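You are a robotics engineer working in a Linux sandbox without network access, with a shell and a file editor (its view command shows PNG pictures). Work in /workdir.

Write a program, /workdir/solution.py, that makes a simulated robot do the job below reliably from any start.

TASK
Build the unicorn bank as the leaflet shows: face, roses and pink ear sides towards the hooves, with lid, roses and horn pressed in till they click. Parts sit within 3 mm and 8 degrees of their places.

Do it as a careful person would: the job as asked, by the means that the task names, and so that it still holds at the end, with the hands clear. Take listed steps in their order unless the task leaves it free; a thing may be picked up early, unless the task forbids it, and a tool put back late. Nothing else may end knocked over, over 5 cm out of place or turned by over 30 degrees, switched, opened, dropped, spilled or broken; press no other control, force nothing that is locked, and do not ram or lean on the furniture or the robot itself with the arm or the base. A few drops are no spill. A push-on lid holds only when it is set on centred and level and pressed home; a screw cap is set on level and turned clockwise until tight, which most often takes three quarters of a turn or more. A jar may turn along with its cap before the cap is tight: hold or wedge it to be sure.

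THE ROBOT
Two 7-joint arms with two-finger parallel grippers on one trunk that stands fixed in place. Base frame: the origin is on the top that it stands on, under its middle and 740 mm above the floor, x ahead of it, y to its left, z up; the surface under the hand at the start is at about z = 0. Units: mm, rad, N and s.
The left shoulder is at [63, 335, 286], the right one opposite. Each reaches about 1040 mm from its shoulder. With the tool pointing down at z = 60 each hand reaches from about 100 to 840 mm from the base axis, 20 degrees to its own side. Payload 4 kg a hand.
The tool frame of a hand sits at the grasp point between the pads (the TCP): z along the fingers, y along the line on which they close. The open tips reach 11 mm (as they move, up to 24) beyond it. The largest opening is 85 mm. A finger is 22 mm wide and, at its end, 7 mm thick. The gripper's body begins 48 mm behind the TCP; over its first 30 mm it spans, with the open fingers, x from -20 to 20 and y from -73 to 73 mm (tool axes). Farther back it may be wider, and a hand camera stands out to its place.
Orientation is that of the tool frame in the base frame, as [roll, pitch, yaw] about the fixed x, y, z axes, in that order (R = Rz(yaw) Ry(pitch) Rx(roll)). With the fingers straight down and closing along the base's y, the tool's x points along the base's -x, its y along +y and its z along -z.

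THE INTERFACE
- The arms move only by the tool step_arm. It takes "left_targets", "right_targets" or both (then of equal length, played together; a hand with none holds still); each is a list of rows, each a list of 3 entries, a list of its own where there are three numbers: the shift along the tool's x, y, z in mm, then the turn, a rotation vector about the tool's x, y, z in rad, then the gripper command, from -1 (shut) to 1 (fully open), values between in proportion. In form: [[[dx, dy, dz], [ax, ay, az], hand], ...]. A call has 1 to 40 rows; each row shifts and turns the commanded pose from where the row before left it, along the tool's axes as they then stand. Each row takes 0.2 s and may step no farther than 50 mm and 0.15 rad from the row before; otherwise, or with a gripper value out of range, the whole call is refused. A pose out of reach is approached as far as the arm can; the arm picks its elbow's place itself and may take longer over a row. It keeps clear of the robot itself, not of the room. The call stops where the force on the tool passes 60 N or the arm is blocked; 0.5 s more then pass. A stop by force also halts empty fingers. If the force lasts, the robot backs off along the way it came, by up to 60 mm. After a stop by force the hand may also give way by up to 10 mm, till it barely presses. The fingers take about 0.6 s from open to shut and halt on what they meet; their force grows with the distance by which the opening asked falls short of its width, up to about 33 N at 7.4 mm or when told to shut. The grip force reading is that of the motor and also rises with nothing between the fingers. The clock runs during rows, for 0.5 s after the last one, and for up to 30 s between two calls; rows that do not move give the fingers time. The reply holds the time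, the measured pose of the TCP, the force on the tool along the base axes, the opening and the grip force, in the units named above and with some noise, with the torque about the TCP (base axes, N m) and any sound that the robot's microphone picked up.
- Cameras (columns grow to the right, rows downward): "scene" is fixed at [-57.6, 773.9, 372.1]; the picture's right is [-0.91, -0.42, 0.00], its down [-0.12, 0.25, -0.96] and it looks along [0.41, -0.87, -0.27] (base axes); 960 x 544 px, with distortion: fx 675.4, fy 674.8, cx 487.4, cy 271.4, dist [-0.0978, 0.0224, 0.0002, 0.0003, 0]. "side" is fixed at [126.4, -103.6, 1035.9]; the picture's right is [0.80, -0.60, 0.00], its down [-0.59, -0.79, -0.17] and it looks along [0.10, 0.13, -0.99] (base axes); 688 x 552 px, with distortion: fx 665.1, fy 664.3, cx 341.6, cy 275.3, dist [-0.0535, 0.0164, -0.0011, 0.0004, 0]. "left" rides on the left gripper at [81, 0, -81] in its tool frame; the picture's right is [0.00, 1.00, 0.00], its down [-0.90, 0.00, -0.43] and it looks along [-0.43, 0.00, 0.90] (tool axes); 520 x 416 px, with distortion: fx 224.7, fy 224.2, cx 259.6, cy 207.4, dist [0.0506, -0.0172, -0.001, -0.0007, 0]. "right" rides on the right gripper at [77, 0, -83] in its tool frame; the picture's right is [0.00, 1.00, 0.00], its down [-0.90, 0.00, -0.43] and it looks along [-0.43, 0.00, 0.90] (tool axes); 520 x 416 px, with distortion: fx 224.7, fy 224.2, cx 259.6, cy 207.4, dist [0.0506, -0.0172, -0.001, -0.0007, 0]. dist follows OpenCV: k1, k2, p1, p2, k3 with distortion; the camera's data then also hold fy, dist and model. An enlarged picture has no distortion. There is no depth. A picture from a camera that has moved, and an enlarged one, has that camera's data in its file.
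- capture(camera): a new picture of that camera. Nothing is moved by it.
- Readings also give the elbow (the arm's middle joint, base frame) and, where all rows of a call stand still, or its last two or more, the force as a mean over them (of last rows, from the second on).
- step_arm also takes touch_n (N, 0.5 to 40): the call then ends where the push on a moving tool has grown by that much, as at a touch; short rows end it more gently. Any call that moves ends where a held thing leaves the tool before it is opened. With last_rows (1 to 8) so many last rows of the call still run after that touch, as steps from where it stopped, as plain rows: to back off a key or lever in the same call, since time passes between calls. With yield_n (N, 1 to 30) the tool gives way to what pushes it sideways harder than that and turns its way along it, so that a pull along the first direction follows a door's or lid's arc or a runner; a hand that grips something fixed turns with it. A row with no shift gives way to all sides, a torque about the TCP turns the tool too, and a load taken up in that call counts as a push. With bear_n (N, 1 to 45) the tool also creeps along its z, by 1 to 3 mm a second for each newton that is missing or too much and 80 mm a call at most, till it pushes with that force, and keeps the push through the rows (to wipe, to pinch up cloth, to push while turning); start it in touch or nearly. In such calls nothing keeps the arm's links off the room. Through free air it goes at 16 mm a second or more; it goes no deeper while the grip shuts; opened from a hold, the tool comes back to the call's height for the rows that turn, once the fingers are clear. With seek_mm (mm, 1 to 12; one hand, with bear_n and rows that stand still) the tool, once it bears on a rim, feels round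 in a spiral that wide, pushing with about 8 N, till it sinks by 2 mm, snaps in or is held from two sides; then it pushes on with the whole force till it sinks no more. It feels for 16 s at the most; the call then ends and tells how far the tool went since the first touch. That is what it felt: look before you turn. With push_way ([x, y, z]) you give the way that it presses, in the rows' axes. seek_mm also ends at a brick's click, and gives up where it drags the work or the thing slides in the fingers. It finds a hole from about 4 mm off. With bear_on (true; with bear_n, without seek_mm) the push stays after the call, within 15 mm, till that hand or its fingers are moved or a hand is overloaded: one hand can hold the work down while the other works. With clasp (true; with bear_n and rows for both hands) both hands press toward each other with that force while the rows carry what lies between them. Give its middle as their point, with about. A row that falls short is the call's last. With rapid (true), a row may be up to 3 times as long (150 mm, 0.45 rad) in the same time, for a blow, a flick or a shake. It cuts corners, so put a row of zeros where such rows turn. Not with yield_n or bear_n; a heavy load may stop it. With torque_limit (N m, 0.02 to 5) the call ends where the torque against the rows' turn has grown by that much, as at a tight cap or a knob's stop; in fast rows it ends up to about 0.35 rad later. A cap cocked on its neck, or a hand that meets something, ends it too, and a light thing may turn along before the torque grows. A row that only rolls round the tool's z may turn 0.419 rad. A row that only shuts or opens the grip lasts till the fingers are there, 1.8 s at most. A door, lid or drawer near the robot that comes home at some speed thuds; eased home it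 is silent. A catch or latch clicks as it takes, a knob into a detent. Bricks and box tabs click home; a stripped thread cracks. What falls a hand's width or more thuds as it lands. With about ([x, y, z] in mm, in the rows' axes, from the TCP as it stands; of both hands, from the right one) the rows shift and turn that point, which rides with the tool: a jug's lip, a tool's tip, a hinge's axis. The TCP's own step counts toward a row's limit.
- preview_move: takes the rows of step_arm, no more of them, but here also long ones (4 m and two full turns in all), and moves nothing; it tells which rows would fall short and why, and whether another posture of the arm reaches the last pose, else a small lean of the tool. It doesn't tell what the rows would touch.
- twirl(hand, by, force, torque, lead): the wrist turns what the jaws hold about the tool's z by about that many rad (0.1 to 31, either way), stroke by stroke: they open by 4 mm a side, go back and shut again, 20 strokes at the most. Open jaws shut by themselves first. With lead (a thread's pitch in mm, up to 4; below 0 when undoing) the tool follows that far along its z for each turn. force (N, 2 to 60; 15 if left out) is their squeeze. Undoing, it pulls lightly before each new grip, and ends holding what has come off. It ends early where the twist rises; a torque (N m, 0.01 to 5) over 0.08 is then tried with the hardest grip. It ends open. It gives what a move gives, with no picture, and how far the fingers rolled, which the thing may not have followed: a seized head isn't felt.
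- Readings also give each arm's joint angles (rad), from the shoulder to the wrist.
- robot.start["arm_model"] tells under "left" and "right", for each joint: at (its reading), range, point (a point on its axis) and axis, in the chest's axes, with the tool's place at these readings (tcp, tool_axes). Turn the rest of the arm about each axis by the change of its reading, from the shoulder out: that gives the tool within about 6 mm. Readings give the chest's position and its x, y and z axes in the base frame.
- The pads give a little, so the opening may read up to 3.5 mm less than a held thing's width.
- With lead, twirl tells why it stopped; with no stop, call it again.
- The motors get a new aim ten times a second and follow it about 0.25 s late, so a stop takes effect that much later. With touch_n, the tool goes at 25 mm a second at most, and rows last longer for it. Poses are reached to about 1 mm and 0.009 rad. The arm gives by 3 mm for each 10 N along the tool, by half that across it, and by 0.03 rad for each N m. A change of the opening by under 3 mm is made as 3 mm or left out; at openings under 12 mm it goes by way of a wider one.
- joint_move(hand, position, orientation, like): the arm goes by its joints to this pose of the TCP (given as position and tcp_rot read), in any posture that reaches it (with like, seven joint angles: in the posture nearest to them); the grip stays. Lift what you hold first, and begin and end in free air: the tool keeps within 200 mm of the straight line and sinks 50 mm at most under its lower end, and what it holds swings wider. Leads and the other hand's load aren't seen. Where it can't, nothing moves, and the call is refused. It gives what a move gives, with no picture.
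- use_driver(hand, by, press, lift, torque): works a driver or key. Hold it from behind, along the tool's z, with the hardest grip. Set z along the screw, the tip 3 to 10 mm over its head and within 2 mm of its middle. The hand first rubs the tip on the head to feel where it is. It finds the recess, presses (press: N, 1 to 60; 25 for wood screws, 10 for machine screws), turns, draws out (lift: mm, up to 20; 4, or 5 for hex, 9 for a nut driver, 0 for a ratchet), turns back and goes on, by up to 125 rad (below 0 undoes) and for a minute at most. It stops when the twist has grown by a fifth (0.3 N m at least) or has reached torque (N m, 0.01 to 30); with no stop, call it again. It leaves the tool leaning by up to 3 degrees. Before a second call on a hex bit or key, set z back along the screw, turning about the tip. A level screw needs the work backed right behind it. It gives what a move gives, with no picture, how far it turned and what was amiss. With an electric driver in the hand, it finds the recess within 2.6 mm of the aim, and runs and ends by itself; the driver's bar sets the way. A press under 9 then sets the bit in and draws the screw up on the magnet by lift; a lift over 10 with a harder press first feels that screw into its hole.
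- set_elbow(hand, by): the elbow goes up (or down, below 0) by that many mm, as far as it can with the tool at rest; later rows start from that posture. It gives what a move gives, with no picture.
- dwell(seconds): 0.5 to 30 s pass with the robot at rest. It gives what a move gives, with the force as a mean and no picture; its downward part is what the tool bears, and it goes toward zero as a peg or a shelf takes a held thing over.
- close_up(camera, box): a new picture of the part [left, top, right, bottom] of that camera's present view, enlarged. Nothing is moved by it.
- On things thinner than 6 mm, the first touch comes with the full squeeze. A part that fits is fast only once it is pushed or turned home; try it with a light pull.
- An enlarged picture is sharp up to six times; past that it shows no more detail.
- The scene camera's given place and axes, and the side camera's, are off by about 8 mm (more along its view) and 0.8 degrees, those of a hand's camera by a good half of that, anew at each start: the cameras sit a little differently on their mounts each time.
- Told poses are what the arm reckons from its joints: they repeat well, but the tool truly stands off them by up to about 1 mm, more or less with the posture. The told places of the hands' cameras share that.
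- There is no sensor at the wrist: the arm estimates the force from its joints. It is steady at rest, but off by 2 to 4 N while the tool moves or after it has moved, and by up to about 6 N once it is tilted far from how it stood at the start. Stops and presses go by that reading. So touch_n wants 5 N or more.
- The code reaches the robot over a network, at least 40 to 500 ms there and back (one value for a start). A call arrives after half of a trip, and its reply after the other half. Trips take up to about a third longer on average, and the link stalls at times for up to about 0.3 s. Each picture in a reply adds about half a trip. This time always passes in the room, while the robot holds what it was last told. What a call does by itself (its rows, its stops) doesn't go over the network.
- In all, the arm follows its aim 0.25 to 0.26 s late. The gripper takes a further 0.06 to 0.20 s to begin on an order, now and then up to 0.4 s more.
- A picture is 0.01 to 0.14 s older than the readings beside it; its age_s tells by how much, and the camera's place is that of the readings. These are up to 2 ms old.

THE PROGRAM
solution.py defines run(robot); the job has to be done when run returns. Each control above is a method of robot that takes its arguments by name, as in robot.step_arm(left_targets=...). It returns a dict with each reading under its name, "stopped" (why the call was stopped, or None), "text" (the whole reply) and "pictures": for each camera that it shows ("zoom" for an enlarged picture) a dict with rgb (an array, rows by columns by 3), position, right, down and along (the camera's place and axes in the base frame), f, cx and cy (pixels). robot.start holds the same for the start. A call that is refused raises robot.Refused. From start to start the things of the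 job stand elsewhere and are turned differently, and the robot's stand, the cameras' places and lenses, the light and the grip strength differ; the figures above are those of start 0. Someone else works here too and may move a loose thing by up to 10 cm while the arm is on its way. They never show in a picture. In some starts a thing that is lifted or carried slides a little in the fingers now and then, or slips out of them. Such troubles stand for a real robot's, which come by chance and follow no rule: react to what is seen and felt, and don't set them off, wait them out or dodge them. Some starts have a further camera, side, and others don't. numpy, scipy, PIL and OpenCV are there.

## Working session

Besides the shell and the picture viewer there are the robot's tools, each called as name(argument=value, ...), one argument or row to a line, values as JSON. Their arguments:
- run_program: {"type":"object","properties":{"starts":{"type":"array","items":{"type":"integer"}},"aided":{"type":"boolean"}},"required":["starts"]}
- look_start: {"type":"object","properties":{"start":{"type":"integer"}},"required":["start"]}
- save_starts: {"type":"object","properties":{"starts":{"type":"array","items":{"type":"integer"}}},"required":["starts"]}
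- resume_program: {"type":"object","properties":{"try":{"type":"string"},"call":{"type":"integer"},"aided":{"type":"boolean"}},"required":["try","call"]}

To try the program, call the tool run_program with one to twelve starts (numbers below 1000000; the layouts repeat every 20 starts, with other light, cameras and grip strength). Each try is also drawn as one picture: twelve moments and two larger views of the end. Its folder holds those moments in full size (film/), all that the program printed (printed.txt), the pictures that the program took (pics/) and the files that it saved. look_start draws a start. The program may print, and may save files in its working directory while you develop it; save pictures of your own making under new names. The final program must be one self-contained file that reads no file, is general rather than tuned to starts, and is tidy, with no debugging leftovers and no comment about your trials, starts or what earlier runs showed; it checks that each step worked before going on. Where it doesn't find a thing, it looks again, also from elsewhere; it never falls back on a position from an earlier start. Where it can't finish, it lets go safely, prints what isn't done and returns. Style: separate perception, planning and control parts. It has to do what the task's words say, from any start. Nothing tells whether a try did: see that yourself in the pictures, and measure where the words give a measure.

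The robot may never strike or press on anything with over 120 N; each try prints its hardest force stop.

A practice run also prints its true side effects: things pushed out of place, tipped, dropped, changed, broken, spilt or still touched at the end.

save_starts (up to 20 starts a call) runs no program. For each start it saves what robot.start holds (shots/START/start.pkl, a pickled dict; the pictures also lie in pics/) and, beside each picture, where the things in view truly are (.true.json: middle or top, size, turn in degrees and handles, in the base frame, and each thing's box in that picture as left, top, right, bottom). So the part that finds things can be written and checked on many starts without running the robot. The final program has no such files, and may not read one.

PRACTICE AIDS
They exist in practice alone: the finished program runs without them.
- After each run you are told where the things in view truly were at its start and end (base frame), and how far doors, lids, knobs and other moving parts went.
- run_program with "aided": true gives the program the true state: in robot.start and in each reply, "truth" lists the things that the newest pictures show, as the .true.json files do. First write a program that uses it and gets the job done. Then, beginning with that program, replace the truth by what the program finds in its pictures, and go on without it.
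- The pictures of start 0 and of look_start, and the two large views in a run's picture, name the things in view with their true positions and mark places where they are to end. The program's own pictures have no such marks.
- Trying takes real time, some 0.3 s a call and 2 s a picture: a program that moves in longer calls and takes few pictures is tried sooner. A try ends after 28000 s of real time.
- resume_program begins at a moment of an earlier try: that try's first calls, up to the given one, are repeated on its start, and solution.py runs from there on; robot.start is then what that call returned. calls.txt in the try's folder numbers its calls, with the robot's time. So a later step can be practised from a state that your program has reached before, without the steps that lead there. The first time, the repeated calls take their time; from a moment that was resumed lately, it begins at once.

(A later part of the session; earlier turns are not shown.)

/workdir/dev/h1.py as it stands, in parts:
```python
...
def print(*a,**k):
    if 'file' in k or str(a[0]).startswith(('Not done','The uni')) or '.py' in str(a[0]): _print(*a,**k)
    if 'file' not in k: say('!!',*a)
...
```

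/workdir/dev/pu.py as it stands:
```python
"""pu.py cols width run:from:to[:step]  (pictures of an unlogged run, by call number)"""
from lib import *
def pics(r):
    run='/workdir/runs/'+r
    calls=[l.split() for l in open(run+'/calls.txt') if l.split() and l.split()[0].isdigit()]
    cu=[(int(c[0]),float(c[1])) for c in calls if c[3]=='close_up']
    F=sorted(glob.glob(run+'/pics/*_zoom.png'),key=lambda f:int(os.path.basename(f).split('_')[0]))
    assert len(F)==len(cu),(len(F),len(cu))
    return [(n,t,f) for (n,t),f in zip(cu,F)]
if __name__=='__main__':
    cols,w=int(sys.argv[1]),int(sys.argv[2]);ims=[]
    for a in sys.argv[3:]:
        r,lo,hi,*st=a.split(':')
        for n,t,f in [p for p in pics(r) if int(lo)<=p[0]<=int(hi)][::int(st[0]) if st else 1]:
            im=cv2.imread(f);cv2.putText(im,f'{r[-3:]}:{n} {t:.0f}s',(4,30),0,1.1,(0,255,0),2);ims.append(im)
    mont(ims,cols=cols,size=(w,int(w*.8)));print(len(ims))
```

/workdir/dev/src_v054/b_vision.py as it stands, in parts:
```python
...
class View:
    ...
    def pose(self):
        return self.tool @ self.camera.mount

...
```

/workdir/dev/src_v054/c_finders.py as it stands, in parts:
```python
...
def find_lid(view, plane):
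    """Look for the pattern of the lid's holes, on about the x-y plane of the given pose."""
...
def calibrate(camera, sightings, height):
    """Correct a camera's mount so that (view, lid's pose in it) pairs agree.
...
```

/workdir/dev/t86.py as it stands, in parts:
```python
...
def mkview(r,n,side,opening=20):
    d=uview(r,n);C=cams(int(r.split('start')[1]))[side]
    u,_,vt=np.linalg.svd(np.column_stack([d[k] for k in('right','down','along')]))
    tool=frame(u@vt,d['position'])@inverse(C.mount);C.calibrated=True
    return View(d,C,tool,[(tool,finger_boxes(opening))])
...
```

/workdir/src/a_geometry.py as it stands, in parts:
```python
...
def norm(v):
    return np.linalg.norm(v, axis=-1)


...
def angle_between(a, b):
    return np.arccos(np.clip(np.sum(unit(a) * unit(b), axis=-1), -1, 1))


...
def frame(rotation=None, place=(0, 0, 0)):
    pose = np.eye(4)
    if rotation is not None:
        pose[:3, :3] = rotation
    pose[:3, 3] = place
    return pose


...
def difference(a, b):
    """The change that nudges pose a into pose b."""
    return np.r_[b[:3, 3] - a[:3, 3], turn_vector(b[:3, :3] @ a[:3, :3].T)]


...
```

View /workdir/dev/v.png

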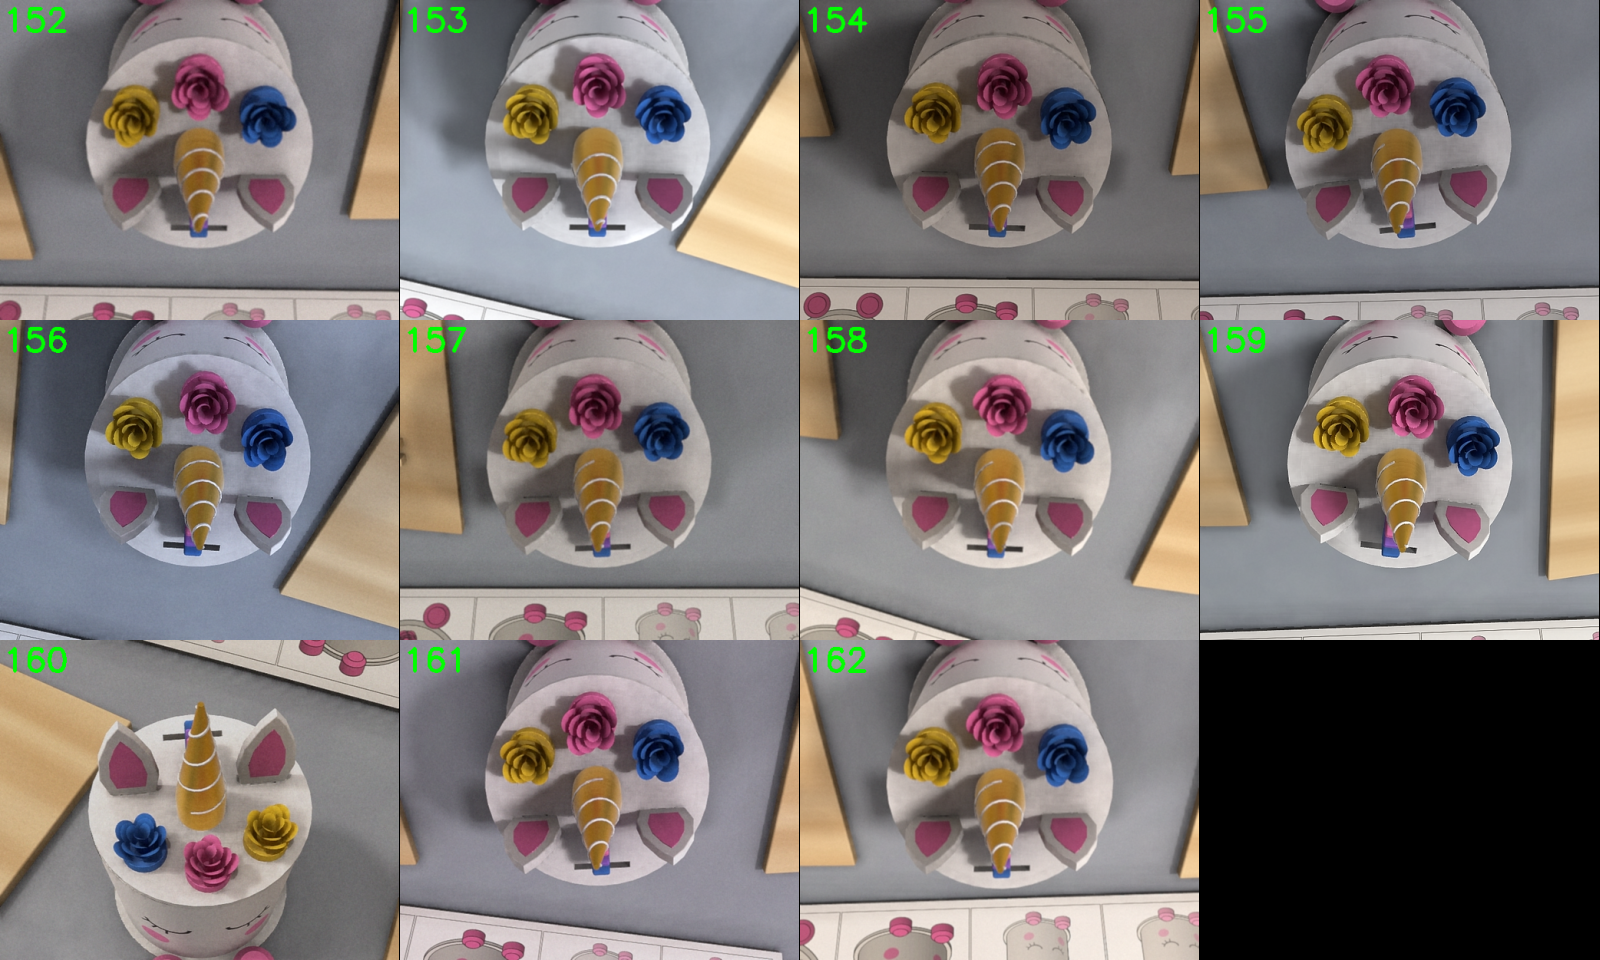

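View /workdir/runs/054_start163/film.png

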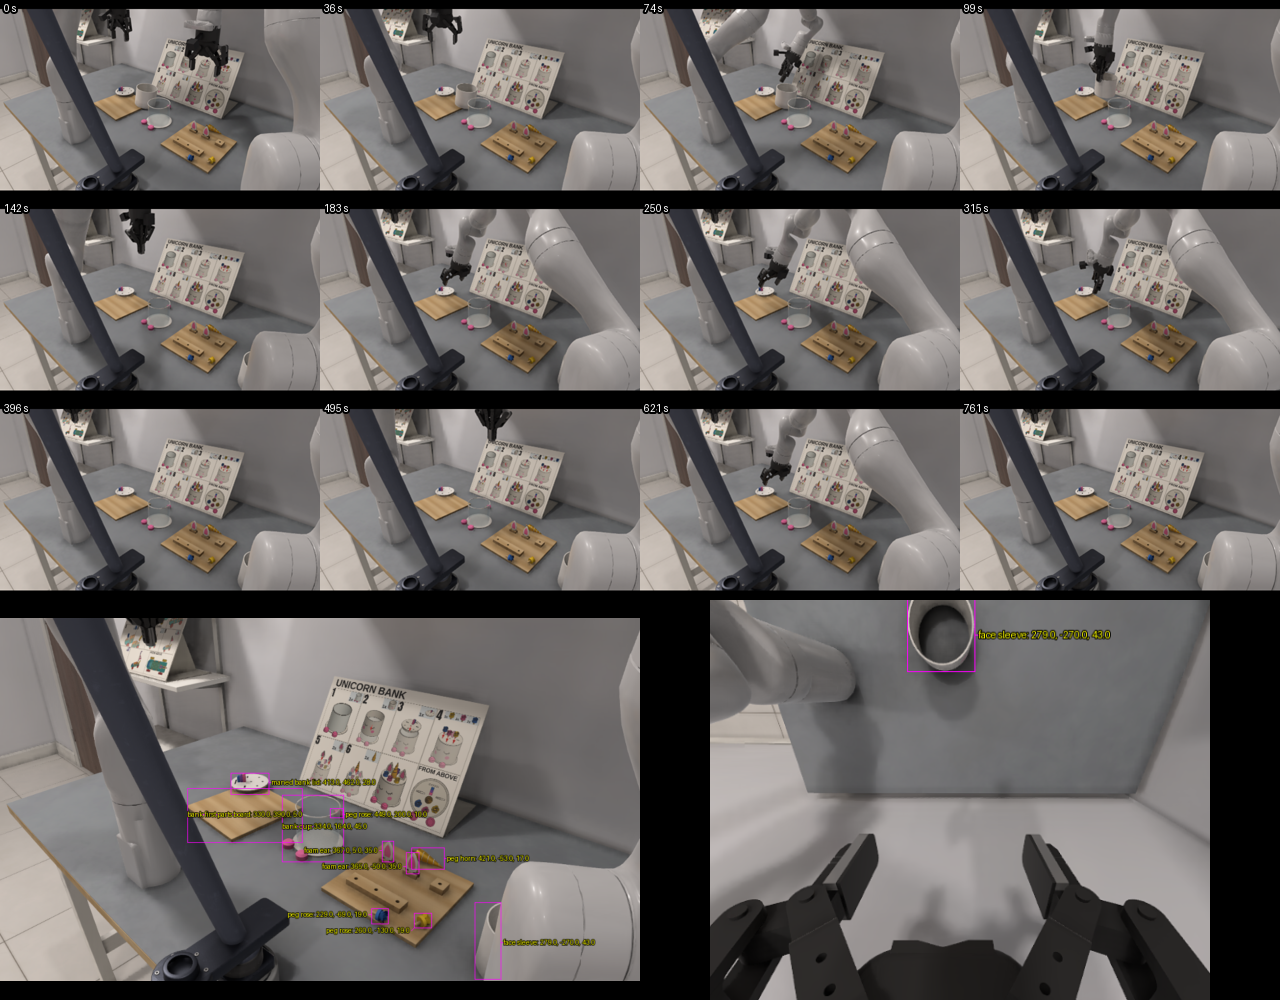

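```bash
cd /workdir/dev; python3 pu.py 6 300 054_start163:41:52 054_start163:70:112
```

```text
21
```

View /workdir/dev/v.png

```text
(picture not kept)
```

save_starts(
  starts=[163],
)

```text
shots/163: start.pkl, pics/000_scene.true.json, pics/000_right.true.json, pics/000_left.true.json, pics/000_side.true.json
```

```bash
cd /workdir; sed -n '/^def routes_to/,$p' src/e_routes.py; sed -n '/^class Room/,$p' src/d_arm.py
```

```text
def routes_to(router, start, tools, costs, opening, lift, near):
    """The best of some tool poses, each with a route to the height above it.

    From there the arm can come straight down on the pose with its fingers at that opening.
    """
    arm, solids = router.arm, router.solids
    postures, working = posture_costs(arm, tools, solids, lift)
    working = working + 0.35 * stride(postures, start)
    costs = costs + working.min(1)
    fit = np.isfinite(costs)
    if fit.any():
        costs[fit] += hand_costs(tools[fit], opening, near + column_of(arm), lift)
    ends = [(tools[index], arm.exact(postures[index, choice], raised(tools[index], lift)))
            for index in costs.argsort()[:6] for choice in working[index].argsort()[:2]
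            if np.isfinite(costs[index] + working[index, choice])]
    for tool, goal in ends:
        if route := router.route(start, goal):
            yield tool, route
    if route := ends and router.explore(start, [goal for _, goal in ends]):
        yield next(tool for tool, goal in ends if goal is route[-1]), route
class Room:
    """Where the things were last seen, and which of them are built in."""

    def __init__(self):
        self.poses = {}
        self.built = ["cup"]

    def solids(self, without=()):
        return SURROUNDINGS + self.things(without)

    def things(self, without=()):
        return [solid for name, pose in self.poses.items() if name not in without
                for solid in placed(pose, SHAPES[kind_of(name)])]

    def seat(self, name):
        """The pose at which a part belongs."""
        if name in SEATS:
            return self.poses["lid"] @ frame(place=SEATS[name])
        return raised(self.poses["cup"], SLEEVE_SEAT if name == "sleeve" else LID_SEAT)

    def stand(self, ear):
        """The pose at which an ear is supplied."""
        return self.poses["rack"] @ frame(place=EAR_STANDS[ear])

    def filled(self):
        return [name for name in self.built if name in SEATS]

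    def move_bank(self, name, pose):
        """Take the whole bank to where one of its parts is seen."""
        motion = levelled(pose) @ inverse(self.poses.setdefault(name, pose))
        self.poses.update({part: motion @ self.poses[part] for part in self.built})
```

```bash
cd /workdir; cmp solution.py dev/solution_v054.py && echo same; grep -n "def calibrate" -A75 src/h_job.py | head -150
```

```text
same
175:    def calibrate(self, hand):
176-        """Find how a hand's camera sits on its mount, by looking at the lid from all round."""
177-        if hand.camera.calibrated:
178-            return
179-        sightings = []
180-
181-        def rate(tools, lines):
182-            used = [view.tool for view, _ in sightings]
183-            return (8 * np.maximum(0, angle_between(lines, Z) - 35 * DEG)
184-                    + 3 * crowding(tools[:, :3, 2], [tool[:3, 2] for tool in used], 45 * DEG)
185-                    + 2 * crowding(tools[:, :3, 1], [tool[:3, 1] for tool in used], 60 * DEG))
186-
187-        for span in (210, 165, 210, 165, 190):
188-            view = self.look(hand, "lid", span, rate, 8)
189-            fit = find_lid(view, self.room.poses["lid"])
190-            self.accept("lid", fit, 0.5)
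191-            sightings.append((view, fit.pose))
192-        lid = calibrate(hand.camera, sightings, LID_SEAT if "lid" in self.room.built else None)
193-        if lid is None:
194-            raise Trouble("the pictures of the lid do not agree")
195-        self.accept("lid", Fit(lid, 1), 0)
196-
197-    def locate(self, hand, name):
198-        """Measure a loose part's pose from close by."""
199-        if name not in self.room.poses:
200-            raise Lost(f"the {title(name)} has not been seen")
201-        if name == "sleeve":
202-            self.locate_sleeve(hand)
203-        elif name == "lid":
204-            view = self.look(hand, name, 180, lambda _, lines: 3 * angle_between(lines, Z), 10)
205-            self.accept(name, find_lid(view, self.room.poses[name]), 0.5)
206-        elif name in EAR_SLOTS:
207-            self.locate_ear(hand, name)
208-        else:
209-            self.look_again(hand, name, self.glance(hand, name))
210-
211-    def locate_sleeve(self, hand):
212-        """Go round the sleeve until it is clear where its face is."""
213-        views, lead = [], None
214-
215-        def rate(_, lines):
216-            pose, level = self.room.poses["sleeve"], lines * [1, 1, 0]
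217-            earlier = [(view.eye - pose[:3, 3]) * [1, 1, 0] for view in views]
218-            side = 3 * angle_between(level, -pose[:3, 1]) + 3 * crowding(level, earlier, 30 * DEG) \
219-                if lead is not None else 3 * crowding(level, earlier, 110 * DEG)
220-            return side + 6 * np.abs(angle_between(lines, Z) - 42 * DEG)
221-
222-        for _ in range(6):
223-            views.append(self.look(hand, "sleeve", 240, rate, 15))
224-            guess = self.room.poses["sleeve"]
225-            fit = best_fit(
226-                fit_outline(rim_outline, shifted(guess, shift), views[-1:], (5, 3, 2, 1, 0.6))
227-                for shift in [np.zeros(3), *circle(5, count=5)])
228-            self.accept("sleeve", fit, 0.45)
229-            fit = fit_outline(sleeve_outline, fit.pose, views)
230-            if len(views) > 1 and distance(fit.pose, guess) > 3:
231-                raise Trouble("the sleeve has moved")
232-            self.room.poses["sleeve"], lead = find_face(views, fit.pose)
233-            if lead and lead > CLEAR_LEAD:
234-                return
235-        raise Trouble("the sleeve's face does not show")
236-
237-    def locate_ear(self, hand, name):
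238-        """Look at an ear from its pink side if it should stand in a slot, else from above first."""
239-        room = self.room
240-
241-        def from_front(_, lines):
242-            return 5 * angle_between(lines, ear_front(room.poses[name]))
243-
244-        if name in self.fallen and distance(room.poses[name], room.stand(name)) < 8:
245-            self.fallen.remove(name)    # it may have slipped back in
246-            room.poses[name] = room.stand(name)
247-        if name not in self.fallen:
248-            view = self.look(hand, name, 190, from_front, 14)
249-            fit = find_standing_ear(view, room.poses[name])
250-            if fit.support > 0.5:
```

```bash
cd /workdir; grep -n "def persist" -A70 src/h_job.py; grep -n "calibrate" src/*.py
```

```text
425:    def persist(self, name):
426-        """Work on one part until it is done, recovering from what goes wrong."""
427-        trouble, switched, searches = None, False, 0
428-        for _ in range(ATTEMPTS):
429-            try:
430-                self.recover(name, trouble)
431-                nearer = self.nearer_hand(name)
432-                self.advance(self.holder() or (nearer.other if switched else nearer), name)
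433-                self.done.add(name)
434-                return True
435-            except FAULTS as error:
436-                print(f"{title(name)}: {error}")
437-                trouble = error
438-                switched ^= isinstance(trouble, OutOfReach) and not self.holder()
439-                self.withdraw()
440-            searches += isinstance(trouble, Missing)
441-            if searches == SEARCHES:
442-                break
443-        return False
444-
445-    def recover(self, name, trouble):
446-        """Look afresh for what is lost, or lay down what can't be set in as it is held."""
447-        if isinstance(trouble, Lost):
448-            self.scout.survey([name] if name in self.scout.loose() else [])
449-            if self.holder():
450-                self.scout.engage(self.holder())
451-        elif isinstance(trouble, (BadGrip, OutOfReach)) and self.holder():
452-            self.lay_down(self.holder())
453-
454-    def advance(self, hand, name):
455-        """Do what is still to be done for one part."""
456-        self.prepare(hand)
457-        if name not in self.room.built:
458-            if hand.held is None:
459-                self.fetch(hand, name)
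460-            self.set_in(hand, name)
461-        self.check(hand, [name])
462-        if name in CLICKING and name not in self.clicked:
463-            self.press(hand, name)
464-
465-    def withdraw(self):
466-        """Take the hands up from the work, and note what they have lost."""
467-        for hand in self.rig.hands:
468-            if hand.held and not hand.grips():
469-                self.room.poses.pop(hand.held, None)
470-                self.scout.fallen |= {hand.held} & set(EAR_SLOTS)
471-                hand.held = None
472-            with contextlib.suppress(Trouble):
473-                hand.leave()
474-
475-    def empty_hands(self):
476-        for _ in range(ATTEMPTS):
477-            if self.holder():
478-                with contextlib.suppress(*FAULTS):
479-                    self.scout.engage(self.holder())
480-                    self.lay_down(self.holder())
481-                self.withdraw()
482-        if self.holder():
483-            raise Trouble(f"the {title(self.holder().held)} can't be laid down")
484-
485-    # ---- taking ----
486-
487-    def fetch(self, hand, name):
488-        """Take a part so that it can be set in; it may have to be moved or laid afresh first."""
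489-        room = self.room
490-        for _ in range(4):
491-            if name in room.poses and name in SMALL_PARTS:
492-                for other in set(self.scout.loose()) & set(room.poses) - {name}:
493-                    if distance(room.poses[other], room.poses[name]) < 85 and is_turned(other):
494-                        with contextlib.suppress(Trouble):
495-                            self.scout.glance(hand, other)
src/b_vision.py:11:        self.calibrated = False
src/c_finders.py:78:    loose = STANDING if view.camera.calibrated else STANDING + [0, 0, 5, 0.01, 0.01, 0]
src/c_finders.py:226:def calibrate(camera, sightings, height):
src/c_finders.py:243:    camera.mount, camera.calibrated = camera.mount @ nudged(np.eye(4), solution[:6]), True
src/h_job.py:48:        margin = 3 if view.camera.calibrated else 8
src/h_job.py:175:    def calibrate(self, hand):
src/h_job.py:177:        if hand.camera.calibrated:
src/h_job.py:192:        lid = calibrate(hand.camera, sightings, LID_SEAT if "lid" in self.room.built else None)
src/h_job.py:416:        self.scout.calibrate(hand)
```

```bash
cd /workdir; sed -n 1,174p src/h_job.py
```

```text
# ======================================================================================
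# The job: keeping track of the things
# ======================================================================================

SMALL_PARTS = ["pink", "blue", "yellow", *EAR_SLOTS, "horn"]
PARTS = ["sleeve", "lid", *SMALL_PARTS]

# Where the hands survey the table from: (side, x, y, yaw in degrees).  Three stations
# cover it; the others look behind things.
STATIONS = [("right", 310, -250, 0), ("left", 310, 80, 0), ("left", 310, 300, 0),
            ("right", 360, -60, 60), ("right", 380, -380, -40), ("left", 360, 200, -70),
            ("left", 240, -20, 180), ("right", 240, -250, 180), ("left", 330, 480, 30)]
STATION_HEIGHT, PARKING = 380, {"left": (250, 560, 400), "right": (300, -440, 400)}


class Scout:
    """Takes the hand cameras to the things, and keeps the room up to date."""

    def __init__(self, rig, room):
        self.rig, self.room = rig, room
        self.parked = set()
        self.fallen = set()             # the ears that may have left their stands
        self.misled = []                # (name, place) where a thing was sought in vain

    def park(self, hand):
        for _ in range(12):
            if hand in self.parked:
                return
            try:
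                hand.travel(self.room, upright_tools(PARKING[hand.side], range(0, 360, 30)))
                self.parked.add(hand)
            except OutOfReach:
                hand.retrace(self.room)
        raise OutOfReach(f"the {hand.side} hand can't get out of the way")

    def engage(self, hand):
        """Make room for this hand."""
        self.park(hand.other)
        self.parked.discard(hand)

    def loose(self):
        held = [hand.held for hand in self.rig.hands]
        return [name for name in PARTS if name not in self.room.built + held]

    def past_things(self, view, name):
        """The view with all but the boards and the named part taken to block it."""
        unseen = [name, "board", "rack", *(hand.held for hand in self.rig.hands)]
        margin = 3 if view.camera.calibrated else 8
        return view.past(map(boxes_of, self.room.things(unseen)), margin)

    def letdowns(self, name, place):
        """How often a thing was sought in vain at about that place."""
        return sum(norm((place - spot)[:2]) < 20 for other, spot in self.misled if other == name)

    # ---- the whole table ----

    def survey(self, wanted):
        """Look over the table until the cup, the boards and the wanted parts are found."""
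        views, missing = [], {"cup", *wanted}
        for name in self.fallen & set(wanted):
            self.room.poses.pop(name, None)
        for count, (side, x, y, yaw) in enumerate(STATIONS, 1):
            hand = self.rig.hands[side == "right"]
            turned = np.arange(-30, 31, 10)
            try:
                self.engage(hand)
                hand.travel(self.room, upright_tools((x, y, STATION_HEIGHT), yaw + turned),
                            np.abs(turned) / 30)
            except OutOfReach:
                continue
            width, height = hand.camera.size
            views += [hand.picture([int(left * width), 0, int((left + 0.6) * width),
                                    int(0.6 * height)]) for left in (0, 0.4)]
            for name in self.fallen & set(wanted) - set(self.room.poses):
                self.seek_ear(hand, name, views[-2:], 0.75 if count <= 3 else 0.55)
            if count >= 3:
                missing = {"cup", *wanted} - self.read(views)
                missing |= {"rack", "leaflet"} - set(self.room.poses)
                if count == 3 and "cup" not in missing and "lid" in self.room.built:
                    missing -= {name for name in missing if is_turned(name) and self.on_lid(name)}
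                if not missing:
                    return
        self.fallen -= missing
        raise Missing(f"not found on the table: {', '.join(sorted(missing))}")

    def on_lid(self, name):
        """Whether a rose or the horn has fallen on the lid, where the horn may even stand."""
        lid = self.room.poses["lid"]
        hand = self.rig.hands[int(lid[1, 3] < -30)]
        for axis, rise in ((X, 10), (Z, 30))[:1 + (name == "horn")]:
            origin = apply(lid, rise * Z) - EXTENTS[kind_of(name)][0] * axis
            self.room.poses[name] = axis_frame(origin, axis)
            with contextlib.suppress(Trouble):
                self.engage(hand)
                self.glance(hand, name, 40)
                if distance(self.room.poses[name], lid) < LID_RADIUS + 15:
                    return True
        del self.room.poses[name]
        return False

    def seek_ear(self, hand, name, views, least):
        """Enlarge the white patches in some views of this hand until one is a fallen ear."""
        tried = []
        for blob in [blob for view in views for blob in ear_blobs(self.past_things(view, name))]:
            if len(tried) < 8 and all(norm(blob.place - place) > 15 for place in tried):
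                tried.append(blob.place)
                fit = find_fallen_ear(self.past_things(hand.look_at(blob.place, 45), name))
                if fit.support > least + 0.1 * self.letdowns(name, middle_of(name, fit.pose)):
                    self.accept(name, fit, least)
                    return

    def read(self, views):
        """Take into the room what some views of the table show, and return the names."""
        room, loose = self.room, self.loose()
        found = {**find_boards(views), "leaflet": find_leaflet(views)}
        found = {name: pose for name, pose in found.items() if pose is not None}
        model = sleeved_outline if "sleeve" in room.built else foot_outline
        cup = best_fit(find_cup(view, model) for view in views)
        if cup.support > 0.4:
            room.move_bank("cup", raised(cup.pose, -cup.pose[2, 3]))
            found["cup"] = room.poses["cup"]
        fits = {}
        if "sleeve" in loose:
            fits["sleeve"] = best_fit(find_sleeve(view, found.get("cup")) for view in views)
        if "lid" in loose:
            fits["lid"] = best_fit(find_lid(view, frame(place=20 * Z)) for view in views)
        found.update({name: fit.pose for name, fit in fits.items() if fit.support > 0.4})
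        if "rack" in found:
            room.poses["rack"] = found["rack"]
            found.update({name: room.stand(name) for name in EAR_STANDS
                          if name in loose and name not in self.fallen})
        found.update({name: room.poses[name] for name in self.fallen & set(room.poses)})
        for name in set(loose) - set(found):
            room.poses.pop(name, None)
        room.poses.update(found)
        for name in ("horn", *ROSE_HOLES):
            pose = self.spot(views, name) if name in loose else None
            if pose is not None:
                room.poses[name] = found[name] = pose
        return set(found)

    def spot(self, views, name):
        """A rough pose for a rose or the horn where most views have a patch of it, or None."""
        sights = [(view, blob) for view in views
                  for blob in peg_blobs(self.past_things(view, name), name, 0)]
        if not sights:
            return None
        places = np.array([blob.place for _, blob in sights])
        votes = (norm(places[:, None] - places) < 25).sum(1)
        doubts = [norm(view.eye - blob.place) / 1000 + 10 * self.letdowns(name, blob.place)
                  for view, blob in sights]
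        view, blob = sights[np.argmax(votes - doubts)]
        axis = long_axis(view, blob)[1] if name == "horn" else Z
        return axis_frame(blob.place - EXTENTS[kind_of(name)][0] * axis, axis)

    # ---- one thing at a time ----

    def look(self, hand, name, span, rate, margin=0):
        """A picture of a thing from the side that rate(tools, directions) finds cheapest."""
        point = middle_of(name, self.room.poses[name])
        others = self.room.built if name in self.room.built else [name]
        tools, lines, costs = viewpoints(hand.camera, point, span, self.room.solids(others))
        hand.travel(self.room, tools, costs + rate(tools, lines))
        return hand.look_at(point, EXTENTS[kind_of(name)][1] + margin)

    def accept(self, name, fit, least):
        if fit.support < least:
            self.misled.append((name, middle_of(name, self.room.poses[name])))
            raise Lost(f"the {title(name)} is not where it was seen")
        if name in self.room.built:
            self.room.move_bank(name, fit.pose)
        else:
            self.room.poses[name] = fit.pose
```

```bash
cd /workdir; sed -n 60,100p src/c_finders.py; sed -n 215,250p src/c_finders.py; sed -n 375,424p src/h_job.py; cat dev/t86.py | head -50; ls; 
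```

```text
    """The cup with the sleeve on it: what shows of its foot, and the sleeve's rim."""
    wall = SLEEVE_SOLID + SLEEVE_SEAT * Z
    rim = circle(SLEEVE_OUTER, SLEEVE_SEAT * Z, 120)
    return [only(part, ~covered(view, pose, part.points, wall, 2))
            for part in foot_outline(view, pose)] + [contour(view, pose, rim, "any", 3)]


def hoof_pairs(view):
    """Cup poses that would explain two pink patches as its hooves."""
    patches = blobs(view, colour_mask(view, "pink", 3, 0), HOOF_HEIGHT / 2, 200, 900)
    for a, b in itertools.permutations(patches, 2):
        if abs(norm(b.place - a.place) - norm(HOOVES[1] - HOOVES[0])) < 7:
            along = b.place - a.place
            pose = level_frame((a.place + b.place) * [0.5, 0.5, 0], np.arctan2(along[1], along[0]))
            yield pose @ frame(place=-HOOVES.mean(0))


def find_cup(view, model):
    loose = STANDING if view.camera.calibrated else STANDING + [0, 0, 5, 0.01, 0.01, 0]
    return best_fit(fit_outline(model, guess, [view], (6, 4, 2, 1, 1), loose)
                    for guess in hoof_pairs(view))


# ---- sleeve --------------------------------------------------------------------------

SLEEVE_SOLID = solid_of([(-SLEEVE_HEIGHT, SLEEVE_OUTER), (0, SLEEVE_OUTER)], 120)
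CLEAR_LEAD = 0.6


def rim_outline(view, pose):
    return [contour(view, pose, circle(SLEEVE_OUTER, count=120), "light", 3),
            contour(view, pose, circle(SLEEVE_INNER, count=120), "light", 3, inward=True)]


def sleeve_outline(view, pose):
    wall = silhouette(view, pose, SLEEVE_SOLID, "any", 4)
    return rim_outline(view, pose) + [only(wall, wall.points[:, 2] < -1)]


def find_sleeve(view, cup):
    """Look for the sleeve's bright rim as a ring in the plane where it stands."""
        guess = plane @ level_frame((origin.real, origin.imag, 0), np.angle(ratio))
        seen = pixels[gaps.argmin(1)[matched]]
        change = least_squares(lambda x: np.r_[
            (view.project(apply(nudged(guess, x), seats[matched])) - seen).ravel(), x[3:5] * 4],
            np.zeros(6), x_scale=FREE).x
        fits.append(fit_outline(lid_model(), nudged(guess, change), [view], (2, 1.5, 1, 0.6)))
        if len(fits) == 4 or fits[-1].support > 0.7:
            break
    return best_fit(fits)


def calibrate(camera, sightings, height):
    """Correct a camera's mount so that (view, lid's pose in it) pairs agree.

    The lid's height may be known.  Returns its pose, or None where the pairs do not agree.
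    """
    scatter = np.array([0.3, 0.3, 0.35, 0.002, 0.002, 0.001])

    def misfit(x):
        correction, lid = nudged(np.eye(4), x[:6]), nudged(sightings[0][1], x[6:])
        errors = [difference(lid, view.pose @ correction @ inverse(view.pose) @ seen) / scatter
                  for view, seen in sightings]
        return np.concatenate(errors + [x[:6] / [4, 4, 5, 0.008, 0.008, 0.008],
                                        [(lid[2, 3] - height) / 0.4 if height else 0]])

    solution = least_squares(misfit, np.zeros(12), x_scale=np.r_[FREE, FREE]).x
    if np.abs(misfit(solution)).max() > 4:
        return None
    camera.mount, camera.calibrated = camera.mount @ nudged(np.eye(4), solution[:6]), True
    return nudged(sightings[0][1], solution[6:])


# ---- roses and horn ------------------------------------------------------------------

def peg_outlines(view, pose, colour, body, rims, cover):
    """The outline of a coloured, turned body on a wooden peg; cover hides a part of it."""
# ======================================================================================

ATTEMPTS, SEARCHES, START_LINE = 14, 4, 345.0
CLICKING = ["lid", *ROSE_HOLES, "horn"]
GAP, PECKS = 2.5, 9                     # a seat is tried from so high, and so many times at most
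PRESSES = (18, 8)                       # the steps (N) by which a push grows until a part clicks


class Builder:
    """Fetches each part, sets it in, checks it and presses it home."""

    def __init__(self, robot):
        self.rig, self.room = Rig(robot), Room()
        self.scout = Scout(self.rig, self.room)
        self.clicked = set()
        self.done = set()
        self.passed_on = set()          # (name, planner) for what one hand left to the other
        self.rests = {name: [] for name in PARTS}       # where each was to be laid down

    def build(self):
        for hand in self.rig.hands:     # out from under whatever stands ahead
            hand.shift(min(0, START_LINE - hand.pose[0, 3]) * X)
        self.scout.survey(["sleeve", "lid"])
        for name in ("sleeve", "lid"):
            if not self.persist(name):
                return
        for hand in self.rig.hands:
            with contextlib.suppress(Trouble):
                self.prepare(hand)
        self.scout.survey([])
        for _ in range(2):
            for name in SMALL_PARTS:
                if name not in self.done and not self.persist(name):
                    self.empty_hands()
            with contextlib.suppress(Trouble):
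                self.check(self.nearer_hand("cup"), self.room.filled())
            if self.done == set(PARTS):
                break

    def prepare(self, hand):
        self.scout.engage(hand)
        self.scout.calibrate(hand)

    def nearer_hand(self, name):
        pose = self.room.poses.get(name, np.eye(4))
        return self.rig.hands[int(pose[1, 3] < -30)]

    def holder(self):
        return next((hand for hand in self.rig.hands if hand.held), None)

from pu import *
import time
def uview(r,n,opening=20):
    s=int(r.split('start')[1]);f=[p for p in pics(r) if p[0]==n][0][2]
    d=json.load(open(f[:-4]+'.json'));d=d.get('camera',d);d['rgb']=cv2.imread(f)[...,::-1]
    return d
def mkview(r,n,side,opening=20):
    d=uview(r,n);C=cams(int(r.split('start')[1]))[side]
    u,_,vt=np.linalg.svd(np.column_stack([d[k] for k in('right','down','along')]))
    tool=frame(u@vt,d['position'])@inverse(C.mount);C.calibrated=True
    return View(d,C,tool,[(tool,finger_boxes(opening))])
def scene(s,lid,yaw,rack,ryaw,board,byaw,leaf):
    S=pickle.load(open(f'/workdir/shots/{s}/start.pkl','rb'));chest=frame(np.transpose(S["chest axes"]), S["chest position"])
    arms=[Arm(S['arm_model'][k],chest) for k in('left','right')];room=Room()
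    room.poses['cup']=level_frame((*lid,0),yaw*DEG);room.poses['rack']=level_frame((*rack,0),ryaw*DEG);room.poses['board']=level_frame((*board,0),byaw*DEG);room.poses['leaflet']=level_frame((*leaf,0),-np.pi/2)
    for k in PARTS[:-1]: room.poses[k]=room.seat(k);room.built.append(k)
    return room,arms
if __name__=='__main__':
    room,arms=scene(125,(271,-57),-84,(256,-254),-95,(238,182),-93,(425,-29));arm=arms[1]
    solids=room.solids(['horn'])+column_of(arms[0],15)
    G=next(usual_grasps('horn'));F=for_setting(arm,room,solids,'horn',G);print(len(G.costs),len(F.costs))
    for n in (450,474,496,521,527,532,537):
        v=mkview('049_start125',n,'right');best=None
        for g in G.poses[::3]:
            f=fit_outline(peg_model('horn'),v.tool@inverse(g),[v],(3,2,1.5,1,.6))
            if best is None or f.support>best.support: best=f
        g=inverse(best.pose)@v.tool;print(n,round(best.support,2),'tip in horn',(g[:3,3]+g[:3,2]*23).round(1),'slant',round(np.degrees(angle_between(g[:3,2],-Z))),pp(v.tool) if 'pp' in globals() else v.tool[:3,3].round())
    for g,c in sorted(zip(F.poses,F.costs),key=lambda x:x[1])[::max(1,len(F.costs)//40)]:
        out=[]
        for dz,rot in((0,0),(1.5,0),(0,3),(0,-3)):
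            gg=raised(g,-dz)@frame(turn(Y*rot*DEG));out.append(np.isfinite(for_setting(arm,room,solids,'horn',Grasps(gg[None],np.zeros(1),G.span)).costs).sum())
        print((g[:3,3]+g[:3,2]*fingertip(19)).round(1),round(np.degrees(angle_between(g[:3,2],-Z))),round(c,1),out)
dev
pics
runs
shots
solution.py
src
start0
trace.txt
```

```bash
cd /workdir/dev; cat > t99.py <<'E'
from t86 import *
r='054_start163'
print([ (p[0],p[1]) for p in pics(r) if 66<=p[0]<=130])
S=[]
for n in (72,74,77,81):
    v=mkview(r,n,'right'); v.camera.calibrated=False
    f=find_lid(v,frame(place=np.array([413,462,20.])))
    line=v.eye-np.array([413,462,20.])
    print(n,round(f.support,2),f.pose[:3,3].round(1),round(np.degrees(angle_between(line,Z))),round(norm(line)), v.tool[:3,2].round(2), v.tool[:3,1].round(2))
    if f.support>.5:S.append((v,f.pose))
m0=v.camera.mount.copy()
lid=calibrate(v.camera,S,None)
print(lid, difference(m0,v.camera.mount))
E
python3 t99.py; sed -n 1,40p ../runs/054_start163/printed.txt; grep -n "def find_lid" -A40 ../src/c_finders.py
```

```text
[(66, 167.5), (67, 167.8), (72, 183.6), (74, 189.0), (77, 198.8), (81, 207.4), (84, 212.9), (85, 213.2), (88, 220.1), (89, 220.3), (91, 223.3), (92, 223.5), (97, 239.1), (99, 244.5), (102, 254.1), (105, 261.8), (108, 267.5), (109, 267.8), (114, 277.3), (115, 277.5), (117, 280.7), (118, 280.9), (123, 296.6), (125, 301.9), (128, 311.5)]
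72 1.0 [407.4 465.7  13.6] 19 212 [ 0.08  0.49 -0.87] [ 0.99 -0.17 -0.  ]
74 1.0 [411.2 468.   13.7] 20 160 [ 0.38  0.32 -0.87] [ 0.65 -0.76  0.  ]
77 1.0 [406.1 465.7  14.5] 33 202 [-0.12  0.7  -0.71] [ 0.99  0.17 -0.  ]
81 0.0 [0. 0. 0.] 58 164 [ 0.54  0.46 -0.7 ] [-0.64  0.77  0.  ]
[[  0.735  -0.678   0.    412.395]
 [  0.678   0.735   0.003 462.082]
 [ -0.002  -0.002   1.     20.261]
 [  0.      0.      0.      1.   ]] [ 0.943  4.484 -7.178 -0.004 -0.    -0.004]
sleeve: no clear way for the left hand
sleeve: the left arm stopped on its way: stopped (left hand): the held thing left the tool; the commanded pose is now the measured one
sleeve: the sleeve has not been seen
sleeve: the lid is not where it was seen
sleeve: the lid is not where it was seen
sleeve: the lid is not where it was seen
sleeve: the lid is not where it was seen
sleeve: the lid is not where it was seen
sleeve: the lid is not where it was seen
sleeve: the lid is not where it was seen
sleeve: the lid is not where it was seen
sleeve: the lid is not where it was seen
sleeve: the lid is not where it was seen
sleeve: the lid is not where it was seen
Not done: sleeve, lid, pink rose, blue rose, yellow rose, left ear, right ear, horn.
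185:def find_lid(view, plane):
186-    """Look for the pattern of the lid's holes, on about the x-y plane of the given pose."""
187-    white = view.rgb.min(2)
188-    scale = view.scale(view.on_plane(view.size / 2, plane[:3, 3], plane[:3, 2]))
189-    face = cv2.morphologyEx(view.grey, cv2.MORPH_CLOSE, disc_kernel(9 * scale))
190-    plain = cv2.morphologyEx(white, cv2.MORPH_CLOSE, disc_kernel(9 * scale)) > 0.75 * face
191-    count, _, stats, centres = cv2.connectedComponentsWithStats(
192-        ((view.grey < 0.68 * face) & plain).astype(np.uint8))
193-    areas = stats[1:, cv2.CC_STAT_AREA] / scale ** 2
194-    pixels = centres[1:][(areas > 7) & (areas < 90)][:150]
195-    if len(pixels) < 5:
196-        return best_fit([])
197-    spots = apply(inverse(plane), view.on_plane(pixels, plane[:3, 3], plane[:3, 2])) @ [1, 1j, 0]
198-    seats = np.array(list(SEATS.values()))
199-    pattern, guesses = seats @ [1, 1j, 0], []
200-    for i, j in itertools.combinations(range(len(pattern)), 2):
201-        ratio = (spots[None] - spots[:, None]) / (pattern[j] - pattern[i])
202-        a, b = np.nonzero(np.abs(np.abs(ratio) - 1) < 0.14)
203-        expected = spots[a, None] + ratio[a, b, None] * (pattern - pattern[i])
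204-        gaps = np.abs(expected[..., None] - spots)
205-        costs = np.minimum(gaps.min(2), 3.5).sum(1)
206-        guesses += [(costs[k], ratio[a[k], b[k]], expected[k], gaps[k])
207-                    for k in costs.argsort()[:2]]
208-    fits, tried = [], []
209-    for _, ratio, expected, gaps in sorted(guesses, key=lambda guess: guess[0]):
210-        matched = gaps.min(1) < 3.5
211-        if matched.sum() < 5 or any(np.abs(expected - old).max() < 8 for old in tried):
212-            continue
213-        tried.append(expected)
214-        origin = expected[0] - ratio * pattern[0]
215-        guess = plane @ level_frame((origin.real, origin.imag, 0), np.angle(ratio))
216-        seen = pixels[gaps.argmin(1)[matched]]
217-        change = least_squares(lambda x: np.r_[
218-            (view.project(apply(nudged(guess, x), seats[matched])) - seen).ravel(), x[3:5] * 4],
219-            np.zeros(6), x_scale=FREE).x
220-        fits.append(fit_outline(lid_model(), nudged(guess, change), [view], (2, 1.5, 1, 0.6)))
221-        if len(fits) == 4 or fits[-1].support > 0.7:
222-            break
223-    return best_fit(fits)
224-
225-
```

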